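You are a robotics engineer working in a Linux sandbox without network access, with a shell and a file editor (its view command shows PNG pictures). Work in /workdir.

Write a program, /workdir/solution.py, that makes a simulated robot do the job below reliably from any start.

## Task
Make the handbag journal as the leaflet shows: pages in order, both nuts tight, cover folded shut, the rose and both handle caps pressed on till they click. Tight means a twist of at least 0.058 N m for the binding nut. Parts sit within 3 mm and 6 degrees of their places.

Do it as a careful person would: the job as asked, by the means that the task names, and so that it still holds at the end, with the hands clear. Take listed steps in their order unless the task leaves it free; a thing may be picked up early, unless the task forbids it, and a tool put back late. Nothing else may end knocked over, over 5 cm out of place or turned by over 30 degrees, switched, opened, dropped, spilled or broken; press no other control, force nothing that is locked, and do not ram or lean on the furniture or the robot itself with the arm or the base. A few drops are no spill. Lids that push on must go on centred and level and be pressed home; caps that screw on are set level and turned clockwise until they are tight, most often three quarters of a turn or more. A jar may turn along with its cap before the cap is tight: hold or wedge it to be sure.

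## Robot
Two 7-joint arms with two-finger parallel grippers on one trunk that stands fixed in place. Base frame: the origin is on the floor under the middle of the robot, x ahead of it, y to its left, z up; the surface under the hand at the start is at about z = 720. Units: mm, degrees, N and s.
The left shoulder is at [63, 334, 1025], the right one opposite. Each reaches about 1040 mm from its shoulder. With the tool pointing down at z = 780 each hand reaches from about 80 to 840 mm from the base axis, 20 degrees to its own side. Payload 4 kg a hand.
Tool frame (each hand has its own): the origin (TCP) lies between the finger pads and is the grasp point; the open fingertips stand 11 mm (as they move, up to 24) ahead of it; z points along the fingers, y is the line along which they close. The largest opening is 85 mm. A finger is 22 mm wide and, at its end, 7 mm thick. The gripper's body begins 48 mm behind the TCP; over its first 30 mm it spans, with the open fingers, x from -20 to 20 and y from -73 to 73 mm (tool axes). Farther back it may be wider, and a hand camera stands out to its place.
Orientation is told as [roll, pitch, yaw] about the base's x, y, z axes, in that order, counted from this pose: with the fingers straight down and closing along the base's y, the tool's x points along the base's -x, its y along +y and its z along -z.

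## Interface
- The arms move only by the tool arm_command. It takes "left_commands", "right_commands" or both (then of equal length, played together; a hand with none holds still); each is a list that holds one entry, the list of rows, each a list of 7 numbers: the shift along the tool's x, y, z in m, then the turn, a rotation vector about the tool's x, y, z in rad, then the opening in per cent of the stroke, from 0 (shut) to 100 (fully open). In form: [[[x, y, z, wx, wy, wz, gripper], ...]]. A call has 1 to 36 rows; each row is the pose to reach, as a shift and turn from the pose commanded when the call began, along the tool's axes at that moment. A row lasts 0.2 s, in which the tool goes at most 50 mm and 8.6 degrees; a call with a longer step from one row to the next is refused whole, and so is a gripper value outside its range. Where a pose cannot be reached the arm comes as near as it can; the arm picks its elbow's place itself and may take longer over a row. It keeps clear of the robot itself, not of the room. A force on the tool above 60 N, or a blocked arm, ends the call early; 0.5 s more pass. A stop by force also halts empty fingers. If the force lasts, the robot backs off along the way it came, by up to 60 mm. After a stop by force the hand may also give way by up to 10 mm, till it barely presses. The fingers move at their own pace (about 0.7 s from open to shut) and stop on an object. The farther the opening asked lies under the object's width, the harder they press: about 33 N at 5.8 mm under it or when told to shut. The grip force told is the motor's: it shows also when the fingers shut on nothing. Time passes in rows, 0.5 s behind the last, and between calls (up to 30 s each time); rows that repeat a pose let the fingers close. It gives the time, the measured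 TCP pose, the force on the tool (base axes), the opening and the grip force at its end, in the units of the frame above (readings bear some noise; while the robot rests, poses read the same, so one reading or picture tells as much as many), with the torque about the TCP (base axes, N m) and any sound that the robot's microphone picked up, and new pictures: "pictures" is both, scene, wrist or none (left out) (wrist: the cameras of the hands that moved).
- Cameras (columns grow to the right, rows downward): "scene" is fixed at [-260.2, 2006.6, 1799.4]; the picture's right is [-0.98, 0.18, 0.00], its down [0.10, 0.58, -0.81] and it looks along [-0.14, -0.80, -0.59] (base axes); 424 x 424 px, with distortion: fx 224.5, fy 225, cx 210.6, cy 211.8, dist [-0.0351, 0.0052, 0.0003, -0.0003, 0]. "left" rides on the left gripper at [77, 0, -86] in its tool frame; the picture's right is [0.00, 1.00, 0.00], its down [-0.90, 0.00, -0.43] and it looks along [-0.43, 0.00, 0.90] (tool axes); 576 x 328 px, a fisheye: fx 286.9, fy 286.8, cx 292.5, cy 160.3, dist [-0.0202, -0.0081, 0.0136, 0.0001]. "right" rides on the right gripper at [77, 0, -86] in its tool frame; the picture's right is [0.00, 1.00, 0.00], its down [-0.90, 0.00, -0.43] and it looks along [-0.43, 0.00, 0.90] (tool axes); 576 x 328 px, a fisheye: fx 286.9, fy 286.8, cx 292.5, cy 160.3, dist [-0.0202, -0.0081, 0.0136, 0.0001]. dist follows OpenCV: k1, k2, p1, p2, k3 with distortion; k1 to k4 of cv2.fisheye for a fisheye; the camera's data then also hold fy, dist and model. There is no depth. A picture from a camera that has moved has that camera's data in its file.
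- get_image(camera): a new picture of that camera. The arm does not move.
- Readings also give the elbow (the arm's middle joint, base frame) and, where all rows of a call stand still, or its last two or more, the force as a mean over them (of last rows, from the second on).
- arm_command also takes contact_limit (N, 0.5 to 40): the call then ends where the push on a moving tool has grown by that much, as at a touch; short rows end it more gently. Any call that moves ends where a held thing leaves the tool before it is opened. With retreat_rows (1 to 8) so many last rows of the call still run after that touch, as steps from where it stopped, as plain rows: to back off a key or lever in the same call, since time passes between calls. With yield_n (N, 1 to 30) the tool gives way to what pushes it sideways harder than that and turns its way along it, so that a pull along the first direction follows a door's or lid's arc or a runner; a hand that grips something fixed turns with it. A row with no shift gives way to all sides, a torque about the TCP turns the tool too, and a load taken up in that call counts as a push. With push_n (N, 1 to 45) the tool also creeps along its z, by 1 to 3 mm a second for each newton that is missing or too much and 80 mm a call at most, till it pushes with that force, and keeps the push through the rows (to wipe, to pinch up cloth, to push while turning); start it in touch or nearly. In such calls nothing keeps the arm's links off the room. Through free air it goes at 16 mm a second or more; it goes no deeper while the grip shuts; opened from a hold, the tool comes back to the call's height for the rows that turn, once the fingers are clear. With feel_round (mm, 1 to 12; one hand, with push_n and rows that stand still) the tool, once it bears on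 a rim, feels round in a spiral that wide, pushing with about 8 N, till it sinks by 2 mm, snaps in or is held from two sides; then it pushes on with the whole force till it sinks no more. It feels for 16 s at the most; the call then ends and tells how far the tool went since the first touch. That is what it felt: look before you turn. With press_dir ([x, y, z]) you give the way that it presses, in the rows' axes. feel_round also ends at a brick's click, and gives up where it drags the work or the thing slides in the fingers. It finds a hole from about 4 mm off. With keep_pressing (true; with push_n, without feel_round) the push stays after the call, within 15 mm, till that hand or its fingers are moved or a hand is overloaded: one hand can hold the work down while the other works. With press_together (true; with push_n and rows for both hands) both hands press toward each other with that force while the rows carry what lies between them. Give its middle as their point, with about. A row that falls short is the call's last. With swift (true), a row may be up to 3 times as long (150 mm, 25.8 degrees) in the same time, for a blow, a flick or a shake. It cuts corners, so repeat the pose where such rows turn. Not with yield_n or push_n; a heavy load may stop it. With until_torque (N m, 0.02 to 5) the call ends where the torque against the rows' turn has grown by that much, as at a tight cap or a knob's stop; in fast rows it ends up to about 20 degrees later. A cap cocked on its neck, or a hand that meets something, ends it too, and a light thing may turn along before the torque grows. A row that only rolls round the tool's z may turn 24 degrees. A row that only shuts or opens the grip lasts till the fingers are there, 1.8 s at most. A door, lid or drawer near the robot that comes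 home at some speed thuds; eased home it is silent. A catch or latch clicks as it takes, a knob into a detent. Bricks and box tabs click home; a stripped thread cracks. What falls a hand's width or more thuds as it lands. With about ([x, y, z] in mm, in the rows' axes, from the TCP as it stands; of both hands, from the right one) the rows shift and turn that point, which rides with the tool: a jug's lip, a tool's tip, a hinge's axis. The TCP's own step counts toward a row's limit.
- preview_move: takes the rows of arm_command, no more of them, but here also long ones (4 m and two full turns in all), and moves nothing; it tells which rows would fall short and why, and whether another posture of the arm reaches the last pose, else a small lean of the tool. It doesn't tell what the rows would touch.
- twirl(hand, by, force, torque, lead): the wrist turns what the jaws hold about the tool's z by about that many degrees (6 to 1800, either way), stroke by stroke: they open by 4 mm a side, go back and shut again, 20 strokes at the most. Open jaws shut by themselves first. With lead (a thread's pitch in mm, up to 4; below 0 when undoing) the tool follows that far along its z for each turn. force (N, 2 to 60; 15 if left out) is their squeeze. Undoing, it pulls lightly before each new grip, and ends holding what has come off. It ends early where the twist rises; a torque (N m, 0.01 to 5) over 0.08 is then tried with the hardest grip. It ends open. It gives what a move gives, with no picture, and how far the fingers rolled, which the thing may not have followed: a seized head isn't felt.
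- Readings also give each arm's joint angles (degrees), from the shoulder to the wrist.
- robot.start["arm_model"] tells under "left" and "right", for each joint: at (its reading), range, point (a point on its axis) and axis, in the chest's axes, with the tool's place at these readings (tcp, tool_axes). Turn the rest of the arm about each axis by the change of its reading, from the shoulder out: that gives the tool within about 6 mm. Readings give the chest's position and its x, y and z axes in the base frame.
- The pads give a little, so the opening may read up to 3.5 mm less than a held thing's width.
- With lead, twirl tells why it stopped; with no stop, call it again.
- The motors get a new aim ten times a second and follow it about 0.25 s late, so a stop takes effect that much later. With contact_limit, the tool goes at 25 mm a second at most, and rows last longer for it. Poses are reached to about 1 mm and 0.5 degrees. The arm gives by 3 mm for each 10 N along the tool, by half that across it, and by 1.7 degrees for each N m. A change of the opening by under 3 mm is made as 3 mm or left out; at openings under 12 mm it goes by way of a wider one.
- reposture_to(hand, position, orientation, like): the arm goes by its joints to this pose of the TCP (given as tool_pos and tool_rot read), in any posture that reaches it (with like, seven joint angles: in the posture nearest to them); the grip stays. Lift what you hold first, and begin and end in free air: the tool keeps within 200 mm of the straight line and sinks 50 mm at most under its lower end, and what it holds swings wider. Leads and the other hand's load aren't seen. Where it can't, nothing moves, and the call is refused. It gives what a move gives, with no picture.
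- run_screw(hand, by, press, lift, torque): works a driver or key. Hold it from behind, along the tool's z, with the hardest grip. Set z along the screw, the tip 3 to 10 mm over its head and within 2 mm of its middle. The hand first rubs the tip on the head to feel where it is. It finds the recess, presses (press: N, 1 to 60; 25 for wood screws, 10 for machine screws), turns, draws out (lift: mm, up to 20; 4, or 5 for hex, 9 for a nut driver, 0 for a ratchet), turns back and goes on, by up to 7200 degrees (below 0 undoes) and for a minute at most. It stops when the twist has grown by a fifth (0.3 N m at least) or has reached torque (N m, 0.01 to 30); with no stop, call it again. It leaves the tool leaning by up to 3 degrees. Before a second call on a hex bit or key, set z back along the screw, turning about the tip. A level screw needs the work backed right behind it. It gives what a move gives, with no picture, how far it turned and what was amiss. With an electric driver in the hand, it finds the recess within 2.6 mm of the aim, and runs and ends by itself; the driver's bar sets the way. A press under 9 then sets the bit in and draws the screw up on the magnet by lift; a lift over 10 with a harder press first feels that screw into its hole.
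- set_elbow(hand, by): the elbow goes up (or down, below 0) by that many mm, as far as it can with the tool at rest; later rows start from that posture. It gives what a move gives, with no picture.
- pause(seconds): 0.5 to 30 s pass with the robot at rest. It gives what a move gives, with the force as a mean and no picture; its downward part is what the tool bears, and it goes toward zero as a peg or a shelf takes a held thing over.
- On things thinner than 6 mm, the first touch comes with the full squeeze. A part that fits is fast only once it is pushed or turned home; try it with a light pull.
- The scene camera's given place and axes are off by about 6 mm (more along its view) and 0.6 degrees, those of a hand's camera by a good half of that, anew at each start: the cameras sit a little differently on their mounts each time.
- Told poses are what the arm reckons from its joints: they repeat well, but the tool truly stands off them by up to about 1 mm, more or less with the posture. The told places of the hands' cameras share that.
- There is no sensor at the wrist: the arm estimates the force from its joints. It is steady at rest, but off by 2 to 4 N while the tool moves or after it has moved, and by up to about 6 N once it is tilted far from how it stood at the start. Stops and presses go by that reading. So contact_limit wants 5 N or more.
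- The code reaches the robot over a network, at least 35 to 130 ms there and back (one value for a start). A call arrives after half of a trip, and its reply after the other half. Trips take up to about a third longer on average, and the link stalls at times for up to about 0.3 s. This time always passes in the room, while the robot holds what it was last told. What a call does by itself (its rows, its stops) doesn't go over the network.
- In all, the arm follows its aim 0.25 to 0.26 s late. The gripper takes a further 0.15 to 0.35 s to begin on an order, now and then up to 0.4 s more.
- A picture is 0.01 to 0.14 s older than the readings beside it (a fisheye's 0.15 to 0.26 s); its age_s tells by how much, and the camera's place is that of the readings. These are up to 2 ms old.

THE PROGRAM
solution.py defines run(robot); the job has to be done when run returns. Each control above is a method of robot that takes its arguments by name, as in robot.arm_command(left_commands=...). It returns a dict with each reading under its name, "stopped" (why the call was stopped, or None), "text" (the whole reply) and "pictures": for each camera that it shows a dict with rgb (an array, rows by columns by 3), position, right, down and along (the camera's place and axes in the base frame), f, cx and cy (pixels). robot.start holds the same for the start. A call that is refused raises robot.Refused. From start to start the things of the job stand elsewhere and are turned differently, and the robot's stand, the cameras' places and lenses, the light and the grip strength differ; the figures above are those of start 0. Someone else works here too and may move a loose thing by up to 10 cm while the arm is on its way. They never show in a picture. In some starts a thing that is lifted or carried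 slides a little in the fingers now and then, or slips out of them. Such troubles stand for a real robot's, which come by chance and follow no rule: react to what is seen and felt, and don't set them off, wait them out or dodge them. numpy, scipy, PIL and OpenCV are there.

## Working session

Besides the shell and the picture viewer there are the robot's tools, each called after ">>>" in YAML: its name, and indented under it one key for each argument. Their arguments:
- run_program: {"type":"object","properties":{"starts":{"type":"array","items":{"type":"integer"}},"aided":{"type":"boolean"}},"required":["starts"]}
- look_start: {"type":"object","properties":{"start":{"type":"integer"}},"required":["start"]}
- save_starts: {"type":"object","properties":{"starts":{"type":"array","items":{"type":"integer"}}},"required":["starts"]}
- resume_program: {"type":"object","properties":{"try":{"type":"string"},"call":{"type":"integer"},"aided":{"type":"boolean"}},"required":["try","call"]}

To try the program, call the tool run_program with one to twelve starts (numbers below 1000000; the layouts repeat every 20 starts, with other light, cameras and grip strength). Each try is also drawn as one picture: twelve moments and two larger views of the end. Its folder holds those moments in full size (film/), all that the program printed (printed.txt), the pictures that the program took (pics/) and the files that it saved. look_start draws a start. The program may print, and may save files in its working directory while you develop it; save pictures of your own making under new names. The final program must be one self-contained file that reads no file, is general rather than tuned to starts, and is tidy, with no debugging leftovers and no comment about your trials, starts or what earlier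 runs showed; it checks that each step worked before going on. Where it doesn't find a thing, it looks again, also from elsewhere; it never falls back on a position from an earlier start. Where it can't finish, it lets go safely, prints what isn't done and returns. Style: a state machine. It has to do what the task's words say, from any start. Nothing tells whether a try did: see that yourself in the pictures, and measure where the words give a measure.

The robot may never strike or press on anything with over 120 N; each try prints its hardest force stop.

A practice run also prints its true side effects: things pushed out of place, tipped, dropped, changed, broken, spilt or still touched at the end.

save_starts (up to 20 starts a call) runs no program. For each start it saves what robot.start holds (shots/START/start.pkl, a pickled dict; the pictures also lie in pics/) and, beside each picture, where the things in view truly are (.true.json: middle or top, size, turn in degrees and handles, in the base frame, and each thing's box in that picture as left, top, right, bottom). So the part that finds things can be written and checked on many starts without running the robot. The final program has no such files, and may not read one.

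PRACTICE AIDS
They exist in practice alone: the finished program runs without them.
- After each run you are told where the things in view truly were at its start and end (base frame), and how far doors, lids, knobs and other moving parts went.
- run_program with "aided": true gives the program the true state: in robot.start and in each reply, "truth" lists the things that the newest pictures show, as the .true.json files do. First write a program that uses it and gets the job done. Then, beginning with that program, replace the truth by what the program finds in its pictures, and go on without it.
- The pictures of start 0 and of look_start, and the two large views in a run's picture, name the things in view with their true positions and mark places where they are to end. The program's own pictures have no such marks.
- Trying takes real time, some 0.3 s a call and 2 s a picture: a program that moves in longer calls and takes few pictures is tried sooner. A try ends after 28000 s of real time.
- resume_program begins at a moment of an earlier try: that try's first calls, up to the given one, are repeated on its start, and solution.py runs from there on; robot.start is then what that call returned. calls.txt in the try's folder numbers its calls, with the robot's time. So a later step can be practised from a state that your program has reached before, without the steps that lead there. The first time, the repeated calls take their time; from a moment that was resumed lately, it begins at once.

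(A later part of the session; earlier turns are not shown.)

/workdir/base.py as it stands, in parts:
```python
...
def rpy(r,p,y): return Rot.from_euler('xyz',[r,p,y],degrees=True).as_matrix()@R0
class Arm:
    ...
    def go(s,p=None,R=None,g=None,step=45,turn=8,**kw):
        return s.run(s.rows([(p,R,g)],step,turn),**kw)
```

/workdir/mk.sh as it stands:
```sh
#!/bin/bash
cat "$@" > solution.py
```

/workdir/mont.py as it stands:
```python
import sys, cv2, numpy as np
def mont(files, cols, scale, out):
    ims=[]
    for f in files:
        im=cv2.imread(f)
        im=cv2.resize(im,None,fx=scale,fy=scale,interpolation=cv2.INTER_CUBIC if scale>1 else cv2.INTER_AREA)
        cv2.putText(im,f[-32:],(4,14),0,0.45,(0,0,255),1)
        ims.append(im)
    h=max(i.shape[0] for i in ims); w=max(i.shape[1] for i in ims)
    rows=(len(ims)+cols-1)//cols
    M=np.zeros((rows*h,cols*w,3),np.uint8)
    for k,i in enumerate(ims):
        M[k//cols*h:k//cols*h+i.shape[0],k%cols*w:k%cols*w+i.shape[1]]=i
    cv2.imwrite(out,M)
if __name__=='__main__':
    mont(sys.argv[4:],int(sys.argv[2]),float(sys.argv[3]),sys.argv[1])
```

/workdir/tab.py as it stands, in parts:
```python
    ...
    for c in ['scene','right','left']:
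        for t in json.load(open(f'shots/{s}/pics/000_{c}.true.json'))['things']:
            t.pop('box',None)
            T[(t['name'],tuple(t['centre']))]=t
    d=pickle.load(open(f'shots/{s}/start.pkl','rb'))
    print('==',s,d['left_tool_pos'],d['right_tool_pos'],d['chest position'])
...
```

View /workdir/view/a.png

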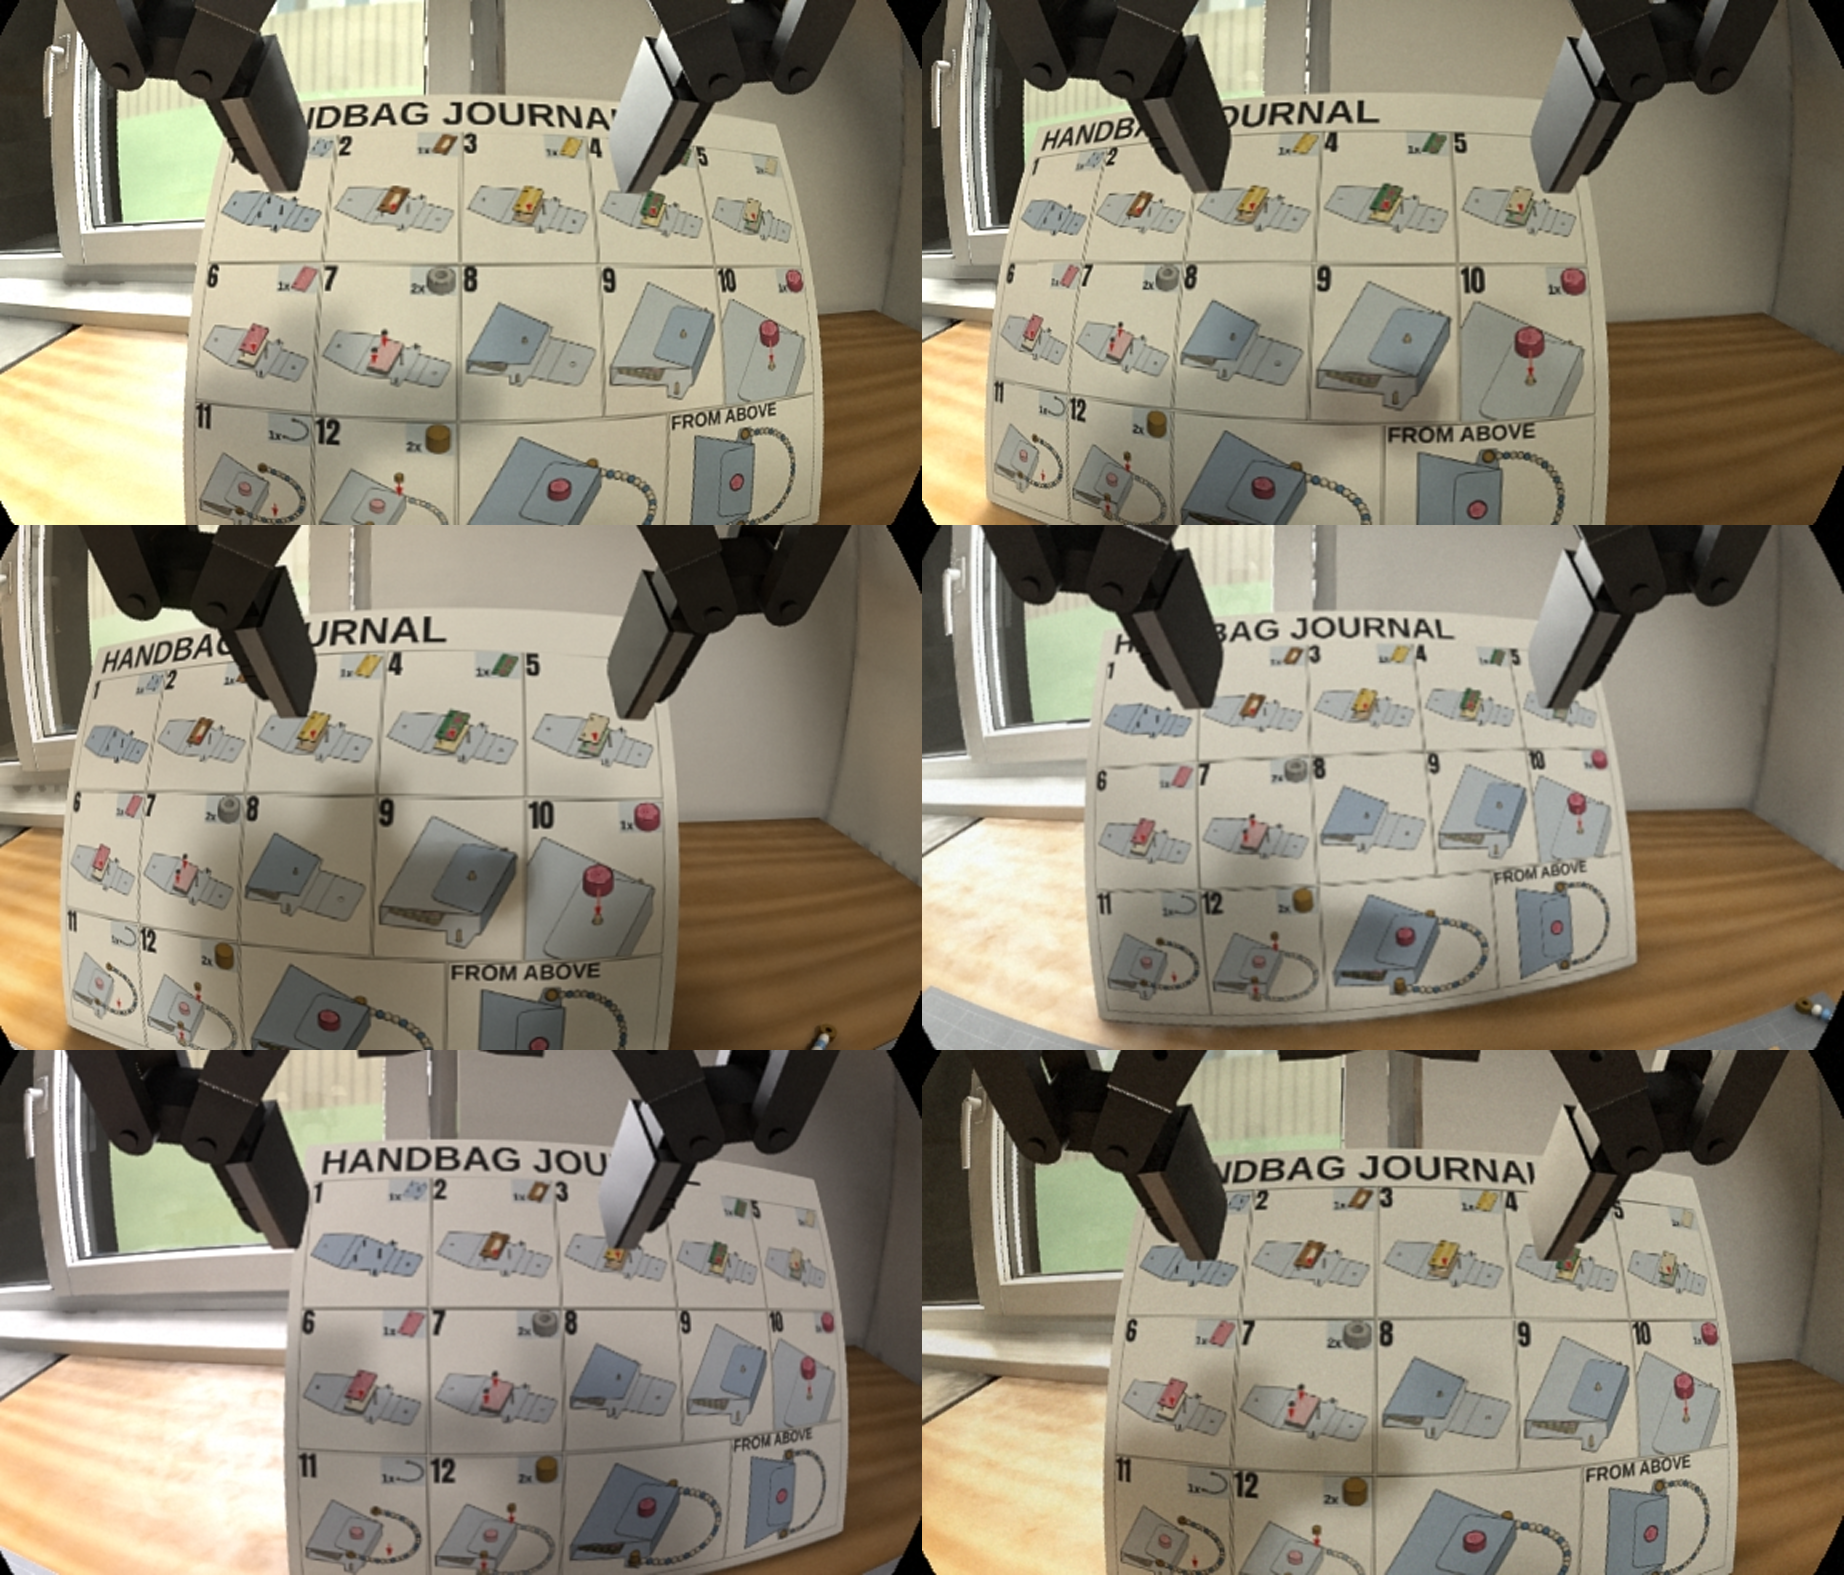

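```bash
cd /workdir
cat > e1.py <<'E'
def run(robot):
    L,Rr=Arm(robot,'left'),Arm(robot,'right')
    L.go([450,520,1000])
    def v(a,p,R,g=None):
        r=a.go(p,R,g,pictures='wrist'); print(a.mp,r['stopped'])
    for y in (-50,50,160):
        v(Rr,[570,y,830],rpy(0,0,0))
    v(Rr,[540,50,900],rpy(0,20,0))
    v(Rr,[470,50,770],rpy(0,-40,0))
    v(Rr,[470,50,830],rpy(0,0,0))
    v(Rr,[395,70,780],rpy(0,0,0))
    v(Rr,[395,255,780],rpy(0,0,0))
    v(Rr,[540,-233,810],rpy(0,0,0))
    v(Rr,[320,-292,770],rpy(0,0,0))
    v(Rr,[300,-292,770],rpy(0,-30,0))
    Rr.go([450,-200,950],rpy(0,0,0))
    v(L,[345,365,780],rpy(0,0,0))
    v(L,[345,365,770],rpy(0,-30,0))
    L.go([345,365,850],rpy(0,0,0))
    v(L,[620,316,765],rpy(0,0,0))
    v(L,[620,316,765],rpy(0,0,0),20)
E
./mk.sh base.py e1.py
cat > cam.py <<'E'
import numpy as np, cv2, json
class Cam:
    def __init__(s,d,rgb=None):
        s.rgb=d['rgb'] if rgb is None else rgb
        s.p=np.array(d['position'],float); M=np.array([d['right'],d['down'],d['along']],float)
        u,_,v=np.linalg.svd(M); s.M=u@v
        s.f=np.array([d['f'],d['fy']]); s.c=np.array([d['cx'],d['cy']]); s.k=np.array(d['dist'],float)
    def px(s,P):
        q=(np.asarray(P,float)-s.p)@s.M.T
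        r=np.hypot(q[...,0],q[...,1])+1e-12; t=np.arctan2(r,q[...,2]); t2=t*t; k=s.k
        d=t*(1+t2*(k[0]+t2*(k[1]+t2*(k[2]+t2*k[3]))))
        return q[...,:2]*(d/r)[...,None]*s.f+s.c
    def ray(s,uv):
        m=(np.asarray(uv,float)-s.c)/s.f; d=np.linalg.norm(m,axis=-1)+1e-12; t=d.copy(); k=s.k
        for _ in range(8):
            t2=t*t; t=d/(1+t2*(k[0]+t2*(k[1]+t2*(k[2]+t2*k[3]))))
        q=np.concatenate([m*(np.sin(t)/d)[...,None],np.cos(t)[...,None]],-1)
        return q@s.M
    def at(s,uv,z):
        r=s.ray(uv); return s.p+r*((z-s.p[2])/r[...,2])[...,None]
    def ortho(s,x0,x1,y0,y1,z,res):
        X,Y=np.meshgrid(np.arange(x0,x1,res),np.arange(y0,y1,res),indexing='ij')
        uv=s.px(np.stack([X,Y,np.full_like(X,z,dtype=float)],-1)).astype(np.float32)
        return cv2.remap(s.rgb,uv[...,0],uv[...,1],cv2.INTER_CUBIC)
def load(f):
    return Cam(json.load(open(f[:-4]+'.json')),cv2.imread(f)[...,::-1].copy())
E
```

```text
(no output)
```

>>> run_program:
  starts: [6]

```text
start 6: the program ran to its end; ended at 38 s after 18 calls; force stops 0; side effects: none; picture: runs/004_start6/film.png
truly, at the start (base frame, mm): journal cover middle [512.0, 49.0, 753.0], turned -90.0 degrees; board page middle [347.0, 70.0, 735.0], turned -90.0 degrees; board page middle [347.0, -115.0, 735.0], turned -90.0 degrees; board page middle [347.0, 255.0, 735.0], turned -90.0 degrees; board page middle [347.0, -22.0, 735.0], turned -90.0 degrees; board page middle [347.0, 163.0, 735.0], turned -90.0 degrees; bead handle middle [492.0, -233.0, 738.0], turned -90.0 degrees; binding nut middle [339.0, 335.0, 730.0], turned 73.0 degrees; binding nut middle [590.0, 316.0, 730.0], turned -96.0 degrees; rose button middle [308.0, 392.0, 732.0],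 turned 0.0 degrees; handle cap middle [263.0, -363.0, 726.0], turned -38.0 degrees; handle cap middle [294.0, -292.0, 732.0], turned 83.0 degrees; journal cover flap middle [512.0, -58.0, 735.0], turned to -0.0 degrees (shut 90.0, open 0.0); journal cover top strip middle [512.0, -16.0, 735.0], turned to -0.0 degrees (shut 90.0, open 0.0); journal cover front panel middle [512.0, 172.0, 735.0], turned to -0.0 degrees (shut 90.0, open 0.0); handle rest middle [492.0, -246.0, 730.0], turned -90.0 degrees
truly, at the end (base frame, mm): journal cover middle [512.0, 49.0, 753.0], turned -90.0 degrees; board page middle [347.0, 70.0, 735.0], turned -90.0 degrees; board page middle [347.0, -115.0, 735.0], turned -90.0 degrees; board page middle [347.0, 255.0, 735.0], turned -90.0 degrees; board page middle [347.0, -22.0, 735.0], turned -90.0 degrees; board page middle [347.0, 163.0, 735.0], turned -90.0 degrees; bead handle middle [492.0, -233.0, 738.0], turned -90.0 degrees; binding nut middle [339.0, 335.0, 730.0], turned 73.0 degrees; binding nut middle [606.0, 319.0, 730.0], turned -60.0 degrees; handle cap middle [263.0, -363.0, 726.0], turned -38.0 degrees; handle cap middle [294.0, -292.0, 732.0], turned 83.0 degrees; handle rest middle [492.0, -246.0, 730.0], turned -90.0 degrees; journal cover front panel middle [512.0, 172.0, 735.0], turned to -0.0 degrees (shut 90.0, open 0.0); journal cover flap middle [512.0, -58.0, 735.0], turned to -0.0 degrees (shut 90.0, open 0.0); journal cover top strip middle [512.0, -16.0, 735.0], turned to 0.0 degrees (shut 90.0, open 0.0); journal cover spine middle [512.0, 113.0, 735.0], turned to 0.0 degrees (shut 90.0, open 0.0)
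truly, parts that move: journal cover flap turns from 90 (shut) to 0 (open) degrees: -0 at the start, -0 to -0 on the way, -0 at the end; journal cover top strip turns from 90 (shut) to 0 (open) degrees: -0 at the start, -0 to -0 on the way, 0 at the end; journal cover front panel turns from 90 (shut) to 0 (open) degrees: -0 at the start, -0 to -0 on the way, -0 at the end; journal cover spine turns from 90 (shut) to 0 (open) degrees: 0 at the start, 0 to 0 on the way, 0 at the end
[569.8 -50.1 830.4] None
[569.5  49.6 830.2] None
[569.6 159.8 830.2] None
[539.6  50.3 899. ] None
[470.7  49.8 769.8] None
[470.3  50.1 829.8] None
[394.6  70.3 779.7] None
[396.  255.  781.1] None
[ 540.  -232.3  810.2] None
[ 320.1 -292.   769.2] None
[ 317.5 -291.9  769.7] None
[344.6 364.9 780.1] None
[345.2 364.9 777.1] None
[528.7 325.9 740.4] stopped in row 7 (left hand): the arm was blocked; the commanded pose is now the measured one
[618.8 319.4 763.2] None
```

```bash
cd /workdir; ls runs/004_start6/pics/*.png | tr '\n' ' '; python3 mont.py view/a.png 2 1.6 $(ls runs/004_start6/pics/*right.png | sed -n 2,7p);  python3 mont.py view/b.png 2 1.6 $(ls runs/004_start6/pics/*right.png | sed -n 8,12p) $(ls runs/004_start6/pics/*left.png | sed -n '2p;3p;5p')
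```

```text
runs/004_start6/pics/000_left.png runs/004_start6/pics/000_right.png runs/004_start6/pics/000_scene.png runs/004_start6/pics/002_right.png runs/004_start6/pics/003_right.png runs/004_start6/pics/004_right.png runs/004_start6/pics/006_right.png runs/004_start6/pics/007_right.png runs/004_start6/pics/009_right.png runs/004_start6/pics/010_right.png runs/004_start6/pics/011_right.png runs/004_start6/pics/013_right.png runs/004_start6/pics/014_right.png runs/004_start6/pics/016_right.png runs/004_start6/pics/018_left.png runs/004_start6/pics/020_left.png runs/004_start6/pics/022_left.png runs/004_start6/pics/024_left.png 
```

View /workdir/view/a.png

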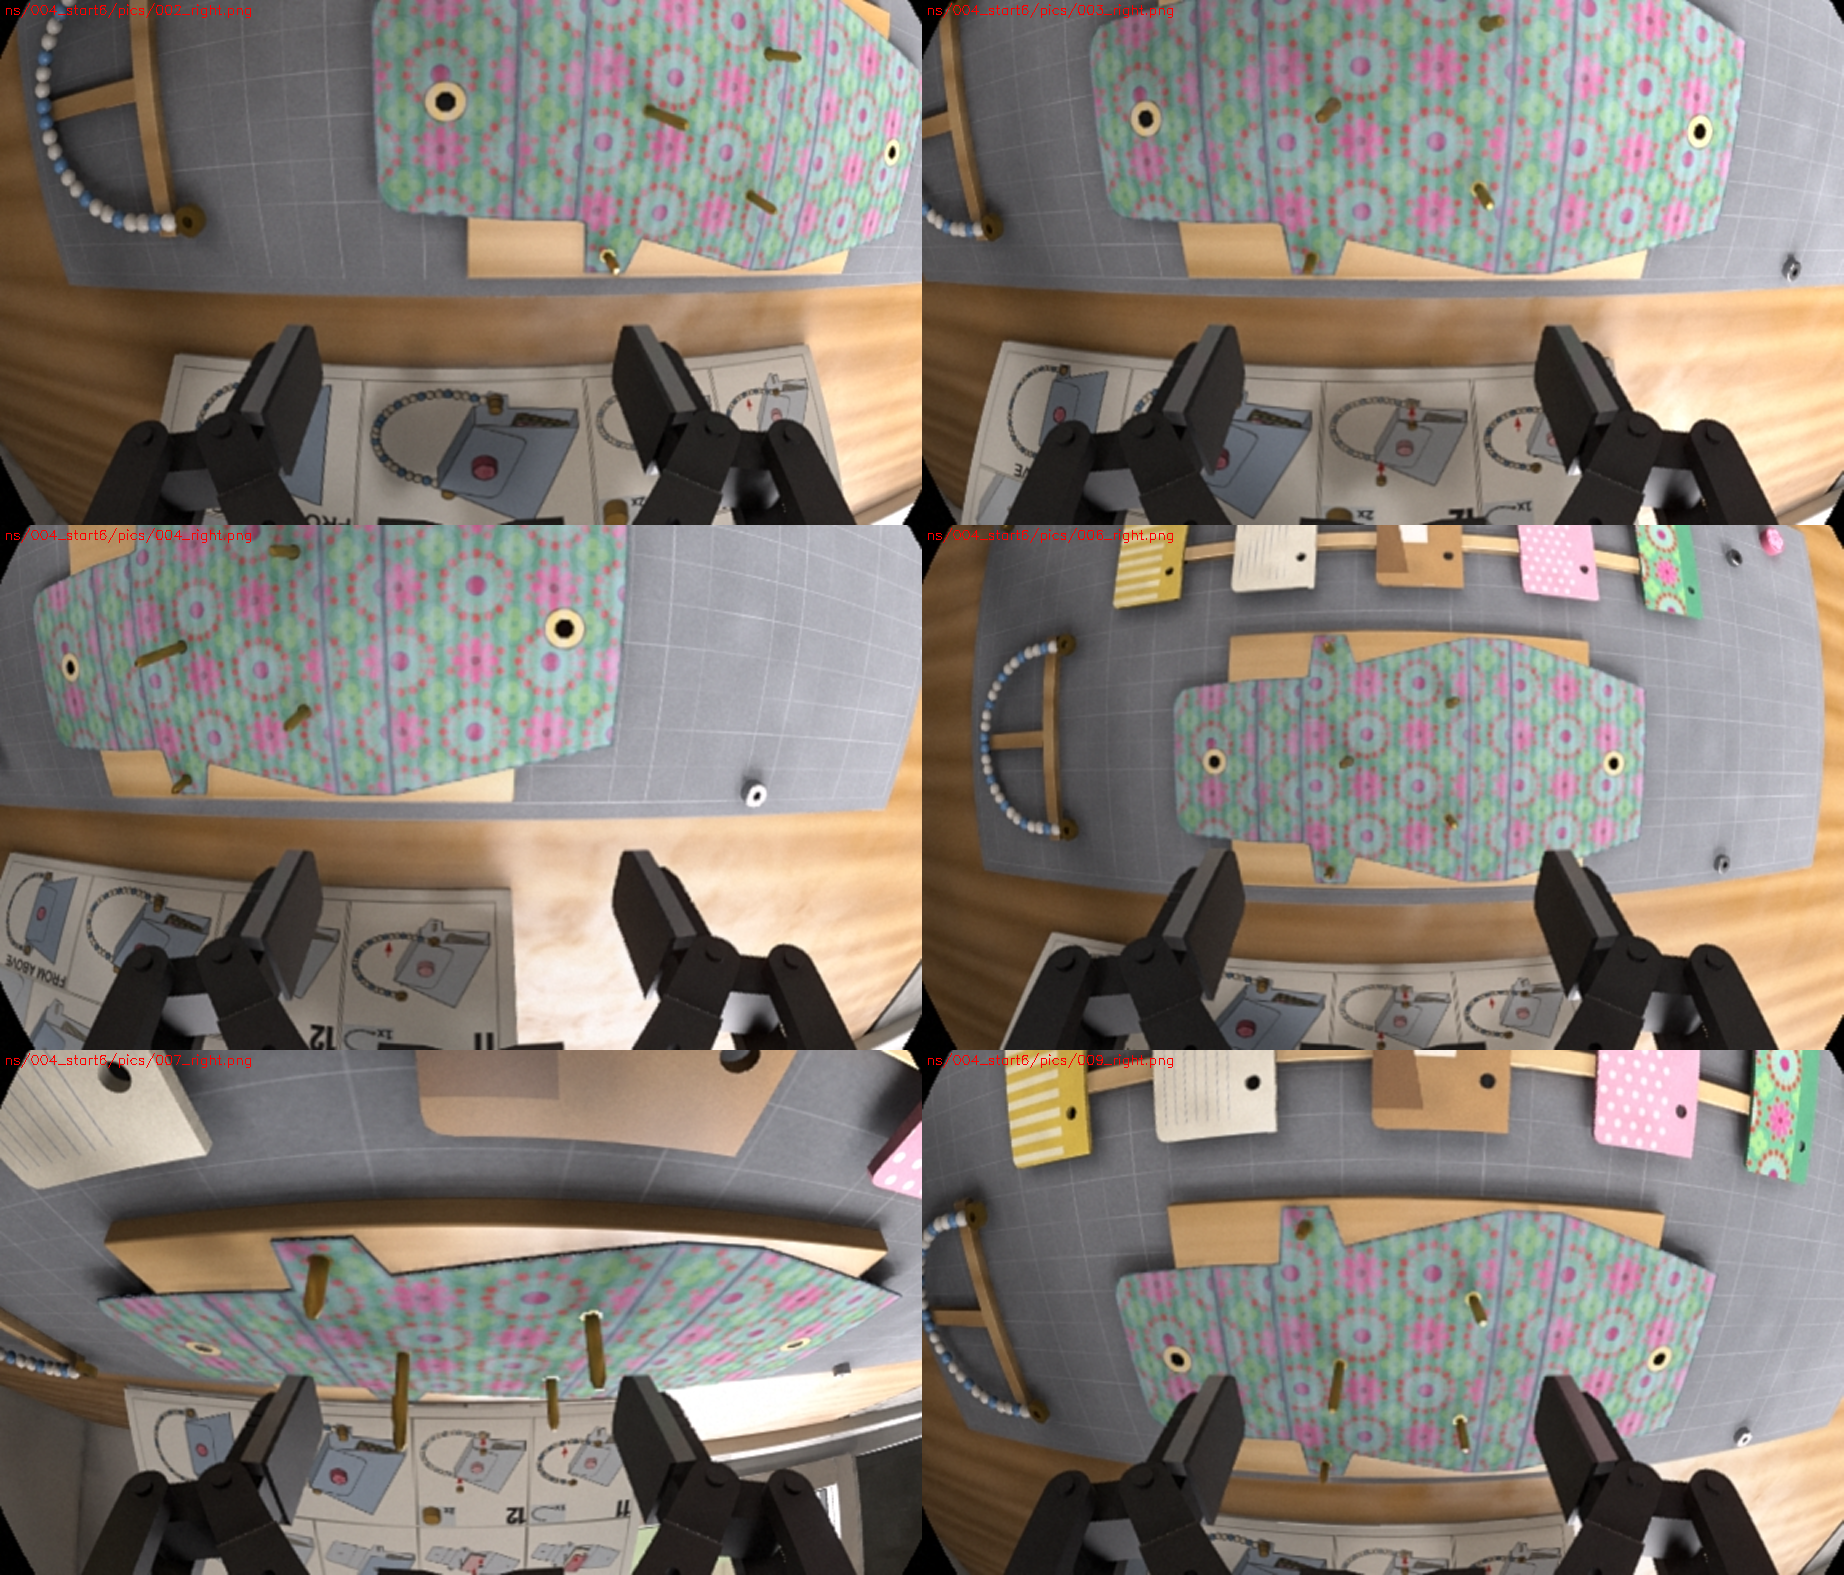

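View /workdir/view/b.png

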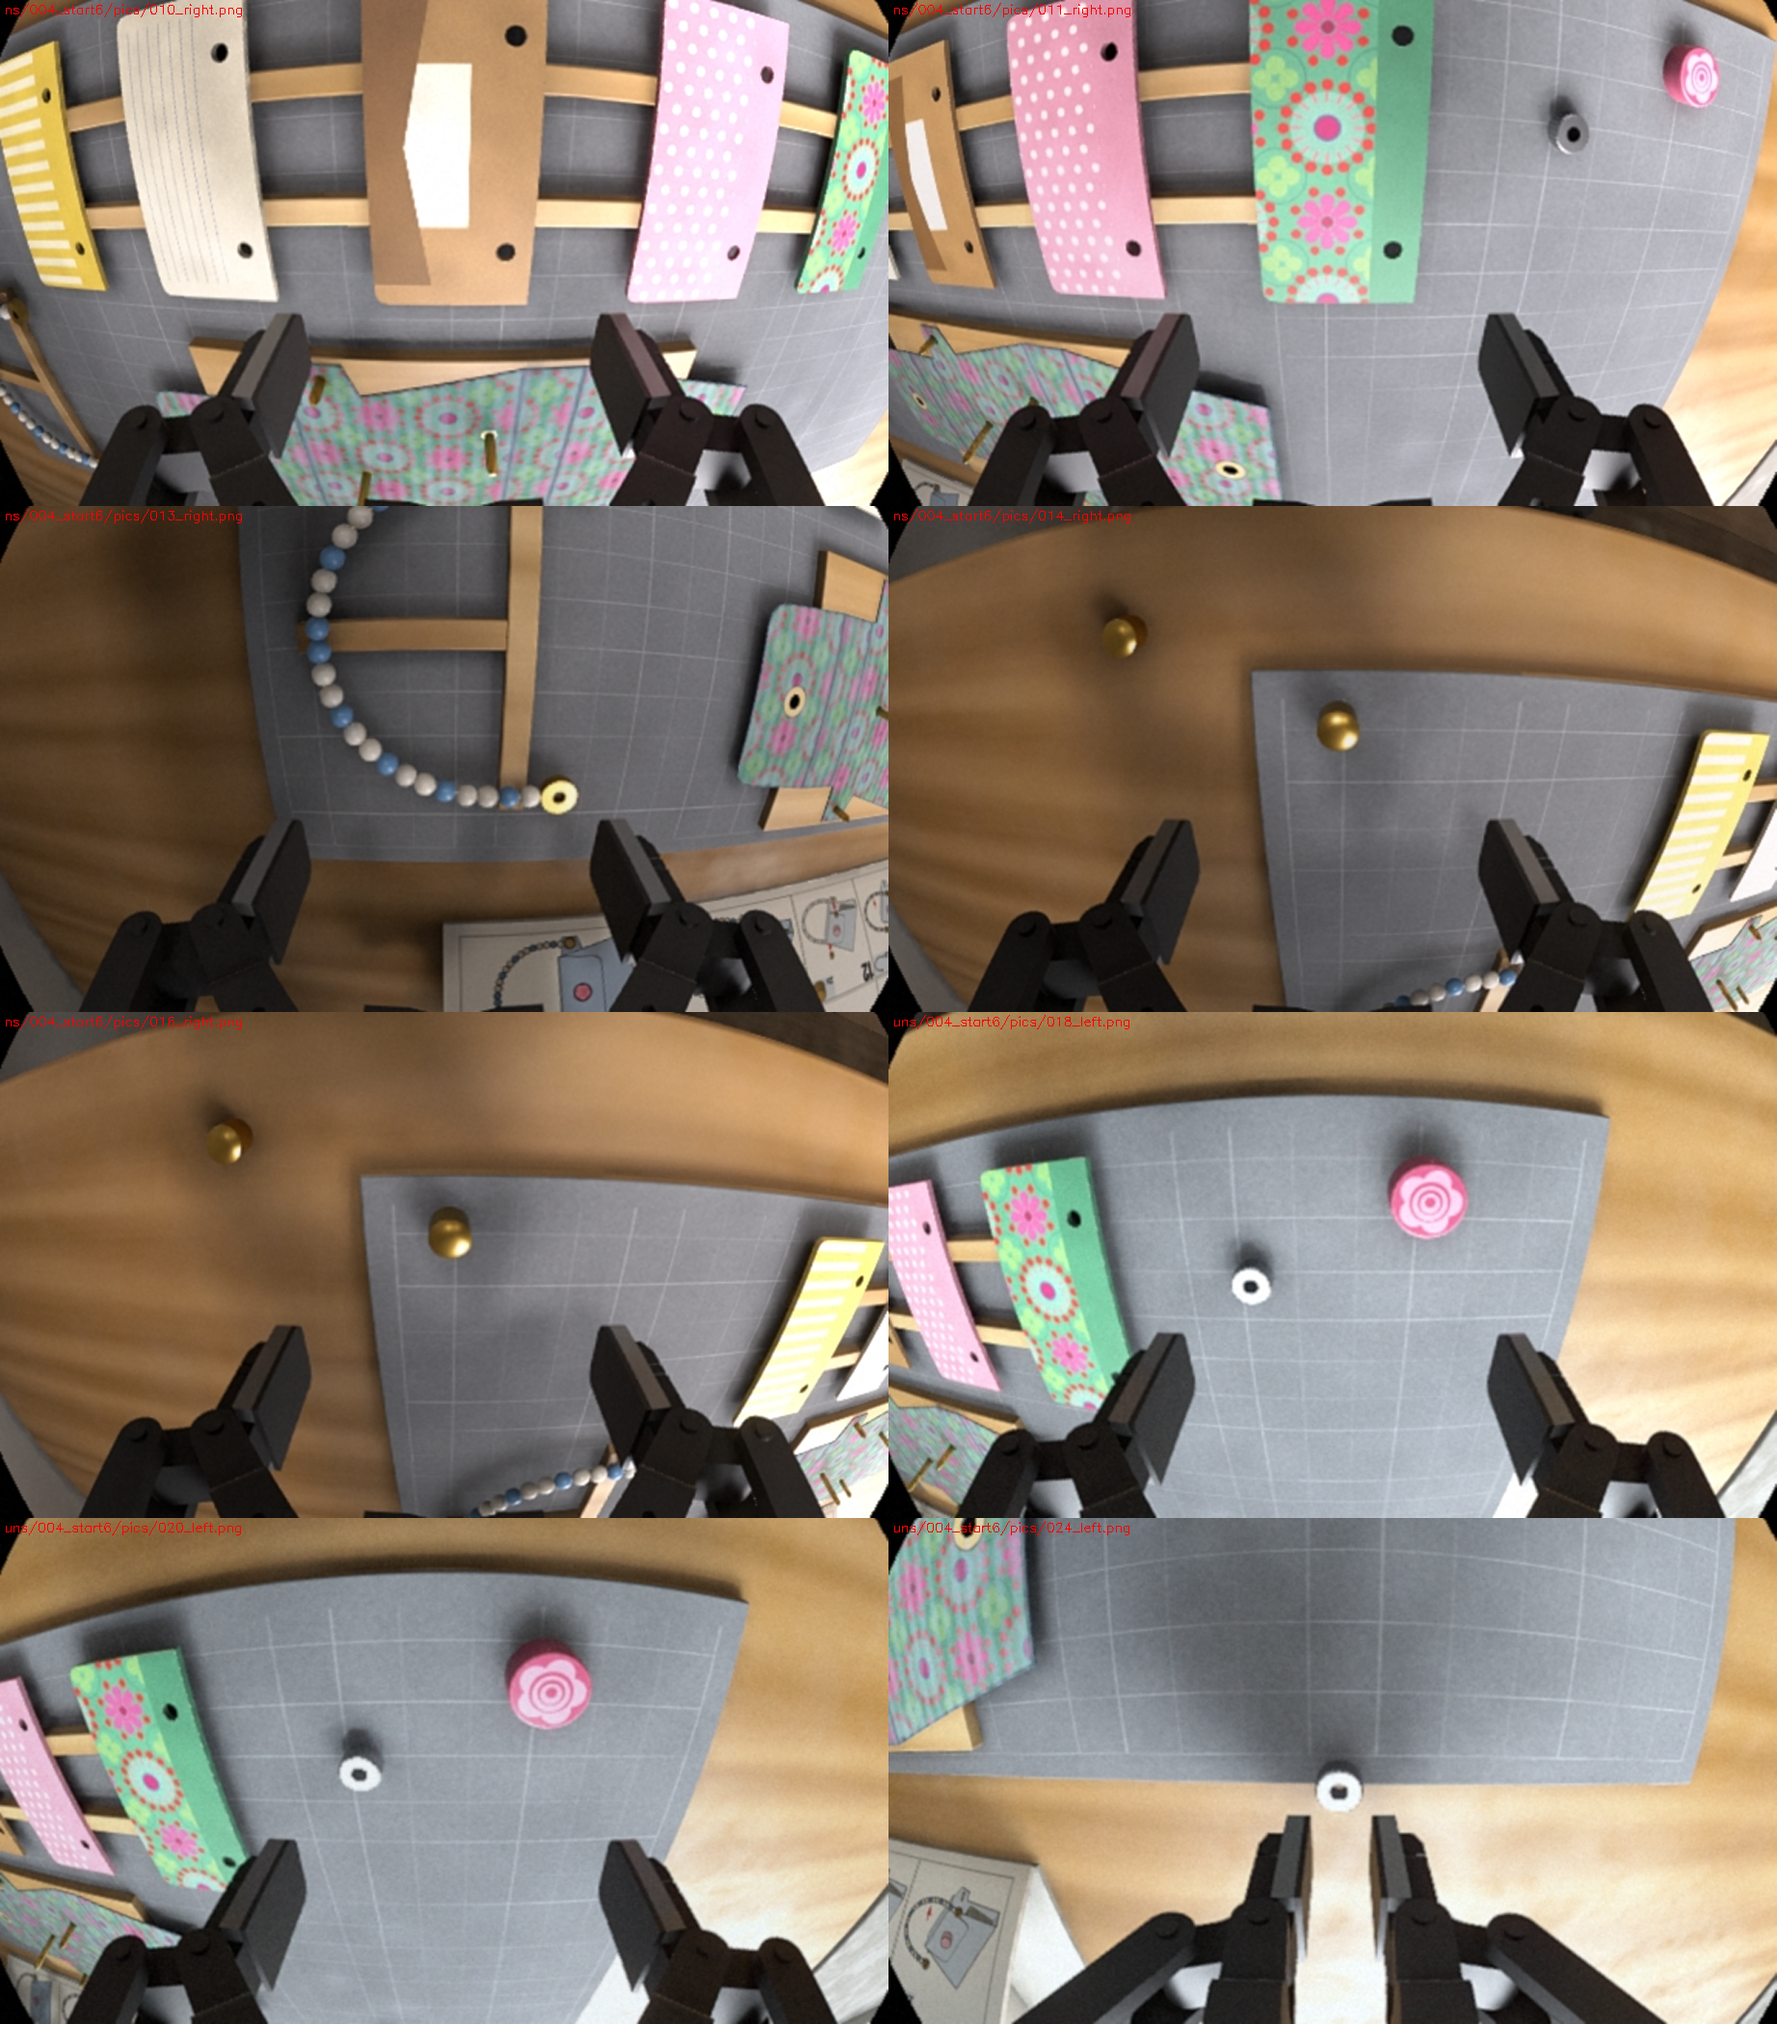

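```bash
cd /workdir; cat > ba.py <<'E'
import numpy as np, cv2, glob, sys
from cam import *
from scipy.optimize import least_squares
from scipy.spatial.transform import Rotation as Rot
import copy
def corr(c,x):
    d=copy.copy(c); d.p=c.p+x[:3]@c.M; d.M=Rot.from_rotvec(x[3:6]/100).as_matrix()@c.M; return d
if __name__=='__main__':
    fs=[f'runs/004_start6/pics/{k:03d}_right.png' for k in (0,2,3,4,6,9,7)]
    C=[load(f) for f in fs]
    x0,x1,y0,y1,res=430,595,-95,225,0.4
    x=np.zeros(7); x[6]=736
    for it in range(3):
        D=[corr(c,x) for c in C]
        O=[d.ortho(x0,x1,y0,y1,x[6],res) for d in D]
        ref=4; obs=[]
        for i in range(20,O[0].shape[0]-20,25):
            for j in range(20,O[0].shape[1]-20,25):
                t=O[ref][i-18:i+19,j-18:j+19]
                h=cv2.cvtColor(t,cv2.COLOR_RGB2HSV)
                if ((h[...,0]>35)&(h[...,0]<100)&(h[...,1]>30)).mean()<0.3: continue
                for k in range(len(C)):
                    if k==ref: continue
                    m=14 if it==0 else 4
                    if i-18-m<0 or j-18-m<0: continue
                    w=O[k][i-18-m:i+19+m,j-18-m:j+19+m]
                    if w.shape[:2]!=(37+2*m,37+2*m): continue
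                    s=cv2.matchTemplate(w,t,cv2.TM_CCOEFF_NORMED); a,b=np.unravel_index(s.argmax(),s.shape)
                    if s.max()<0.8 or not(0<a<2*m and 0<b<2*m): continue
                    da=.5*(s[a-1,b]-s[a+1,b])/(s[a-1,b]+s[a+1,b]-2*s[a,b]); db=.5*(s[a,b-1]-s[a,b+1])/(s[a,b-1]+s[a,b+1]-2*s[a,b])
                    P=np.array([x0+i*res,y0+j*res,x[6]]); Q=P+res*np.array([a+da-m,b+db-m,0])
                    obs.append((k,*D[ref].px(P),*D[k].px(Q)))
        obs=np.array(obs)
        def f(x):
            D=[corr(c,x) for c in C]; P=D[ref].at(obs[:,1:3],x[6]); r=np.zeros((len(obs),2))
            for k in range(len(C)):
                s=obs[:,0]==k
                if s.any(): r[s]=D[k].px(P[s])-obs[s,3:5]
            return np.r_[r.ravel(),x[:3]/3,x[3:6]/0.6]
        S=least_squares(f,x,loss='soft_l1',f_scale=0.5); x=S.x
        r=f(x)[:-6].reshape(-1,2)
        print(len(obs),x.round(2),np.median(abs(r),0))
        for k in range(len(C)):
            s=obs[:,0]==k
            if s.any() and it==2: print('  ',k,s.sum(),r[s].mean(0).round(2),r[s].std(0).round(2))
    np.save('cal6.npy',x)
    D=[corr(c,x) for c in C]
    O=[d.ortho(425,600,-95,225,x[6],0.2) for d in D]
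    cv2.imwrite('view/a.png',np.vstack([O[4],O[2]])[...,::-1])
E
python3 ba.py
```

```text
1043 [-6.4530e+01 -3.3000e-01 -3.0200e+00  7.9000e-01 -1.1300e+00  3.7000e-01
  7.3335e+02] [0.49907709 0.30396552]
1077 [-7.6810e+01 -4.0000e-02 -3.2700e+00  7.9000e-01 -1.0300e+00  4.0000e-01
  7.3362e+02] [0.46657719 0.28121566]
1084 [-7.3860e+01 -5.0000e-02 -3.3900e+00  7.9000e-01 -1.0300e+00  4.2000e-01
  7.3362e+02] [0.46611408 0.28691622]
   0 205 [-0.39  0.16] [0.06 0.08]
   1 189 [-0.52  0.65] [0.18 0.23]
   2 184 [ 0.   -0.79] [0.33 0.19]
   3 164 [-0.8   0.28] [0.35 0.34]
   5 186 [-0.91 -0.01] [0.18 0.29]
   6 156 [ 0.4  -0.06] [0.3  0.22]
```

View /workdir/view/a.png

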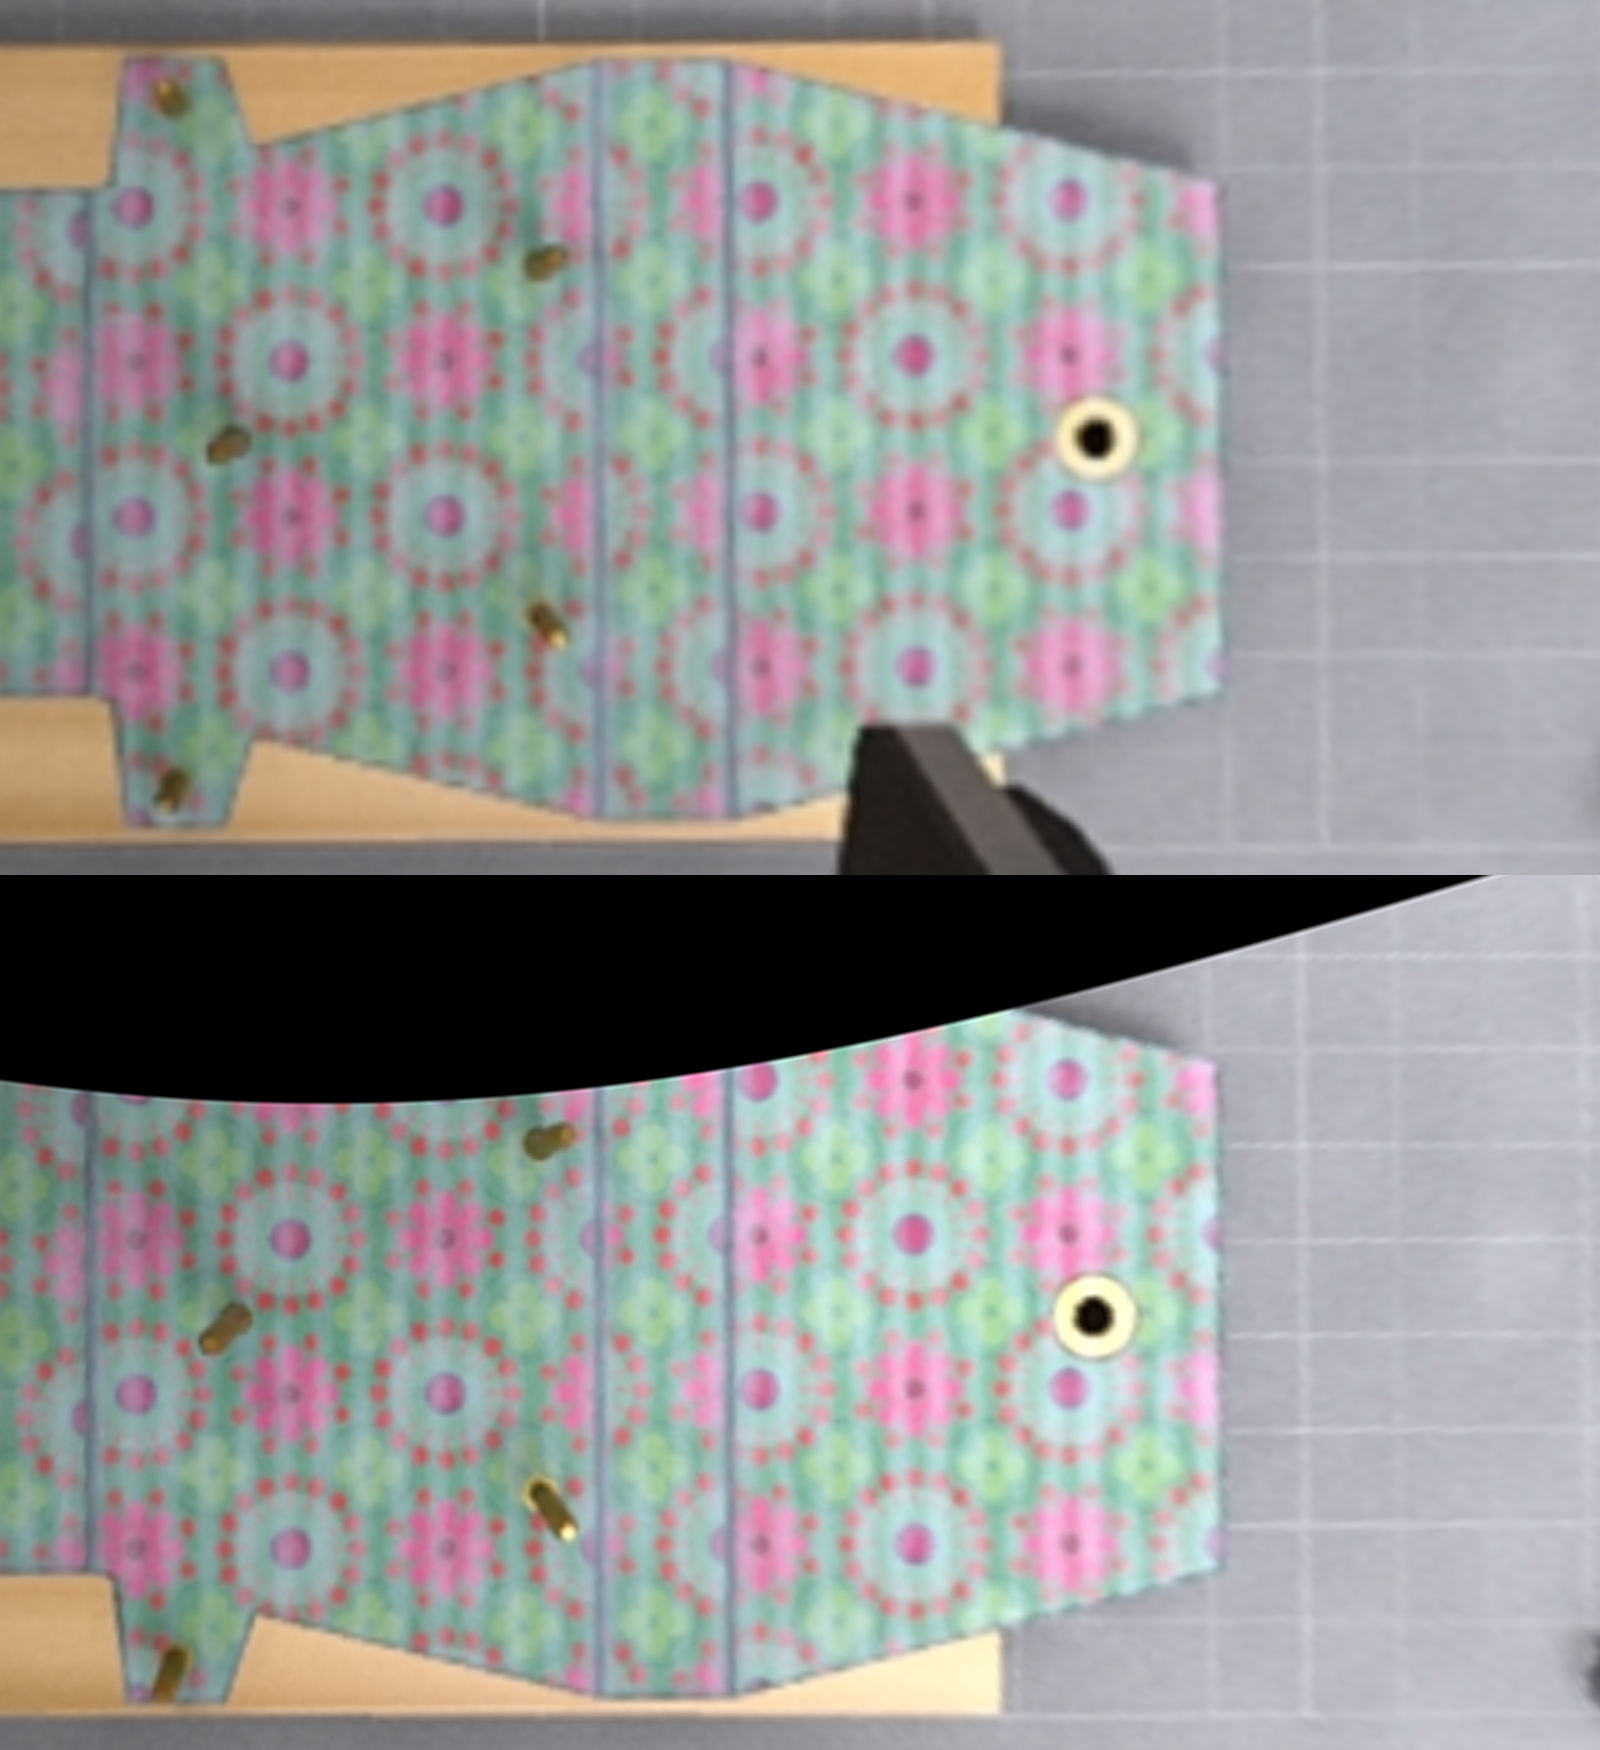

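```bash
cd /workdir; python3 - <<'E'
import json,collections,pickle
S=collections.defaultdict(collections.Counter)
for s in range(20):
    for c in ['scene','right','left']:
        T=json.load(open(f'shots/{s}/pics/000_{c}.true.json'))['things']
        for t in T:
            if 'size' in t: S[t['name']][tuple(t['size'])]+=1
        if c=='scene':
            ys=[t['centre'][1] for t in T if t['name']=='board page']
            print(s,[sorted(ys).index(y) for y in ys],end=' | ')
    d=pickle.load(open(f'shots/{s}/start.pkl','rb'))['pictures']
    print([(d[c]['f'],d[c]['cx'],d[c]['cy']) for c in ('left','right')],d['left']['rgb'].shape)
for k,v in S.items(): print(k,dict(v))
E
```

```text
0 [2, 0, 4, 1, 3] | [(286.9, 292.5, 160.3), (286.9, 292.5, 160.3)] (328, 576, 3)
1 [2, 0, 4, 1, 3] | [(286.9, 292.5, 160.3), (286.9, 292.5, 160.3)] (328, 576, 3)
2 [2, 0, 4, 1, 3] | [(286.9, 292.5, 160.3), (286.9, 292.5, 160.3)] (328, 576, 3)
3 [2, 0, 4, 1, 3] | [(286.9, 292.5, 160.3), (286.9, 292.5, 160.3)] (328, 576, 3)
4 [2, 0, 4, 1, 3] | [(286.9, 292.5, 160.3), (286.9, 292.5, 160.3)] (328, 576, 3)
5 [2, 0, 4, 1, 3] | [(286.9, 292.5, 160.3), (286.9, 292.5, 160.3)] (328, 576, 3)
6 [2, 0, 4, 1, 3] | [(286.9, 292.5, 160.3), (286.9, 292.5, 160.3)] (328, 576, 3)
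7 [2, 0, 4, 1, 3] | [(286.9, 292.5, 160.3), (286.9, 292.5, 160.3)] (328, 576, 3)
8 [2, 0, 4, 1, 3] | [(286.9, 292.5, 160.3), (286.9, 292.5, 160.3)] (328, 576, 3)
9 [2, 0, 4, 1, 3] | [(286.9, 292.5, 160.3), (286.9, 292.5, 160.3)] (328, 576, 3)
10 [2, 0, 4, 1, 3] | [(286.9, 292.5, 160.3), (286.9, 292.5, 160.3)] (328, 576, 3)
11 [2, 0, 4, 1, 3] | [(286.9, 292.5, 160.3), (286.9, 292.5, 160.3)] (328, 576, 3)
12 [2, 0, 4, 1, 3] | [(286.9, 292.5, 160.3), (286.9, 292.5, 160.3)] (328, 576, 3)
13 [2, 0, 4, 1, 3] | [(286.9, 292.5, 160.3), (286.9, 292.5, 160.3)] (328, 576, 3)
14 [2, 0, 4, 1, 3] | [(286.9, 292.5, 160.3), (286.9, 292.5, 160.3)] (328, 576, 3)
15 [2, 0, 4, 1, 3] | [(286.9, 292.5, 160.3), (286.9, 292.5, 160.3)] (328, 576, 3)
16 [2, 0, 4, 1, 3] | [(286.9, 292.5, 160.3), (286.9, 292.5, 160.3)] (328, 576, 3)
17 [2, 0, 4, 1, 3] | [(286.9, 292.5, 160.3), (286.9, 292.5, 160.3)] (328, 576, 3)
18 [2, 0, 4, 1, 3] | [(286.9, 292.5, 160.3), (286.9, 292.5, 160.3)] (328, 576, 3)
19 [2, 0, 4, 1, 3] | [(286.9, 292.5, 160.3), (286.9, 292.5, 160.3)] (328, 576, 3)
journal cover {(102.0, 154.0, 37.0): 60}
board page {(54.0, 112.0, 3.0): 300}
bead handle {(112.0, 152.0, 13.0): 60}
binding nut {(14.0, 14.0, 8.0): 114}
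rose button {(24.0, 24.0, 12.0): 60}
handle cap {(13.0, 13.0, 12.0): 120}
page rest {(408.0, 54.0, 8.0): 27}
project board {(780.0, 330.0, 6.0): 30}
handle rest {(94.0, 156.0, 8.0): 33}
pressing block {(231.0, 160.0, 8.0): 21}
handbag journal leaflet {(420.0, 193.0, 265.0): 3}
```

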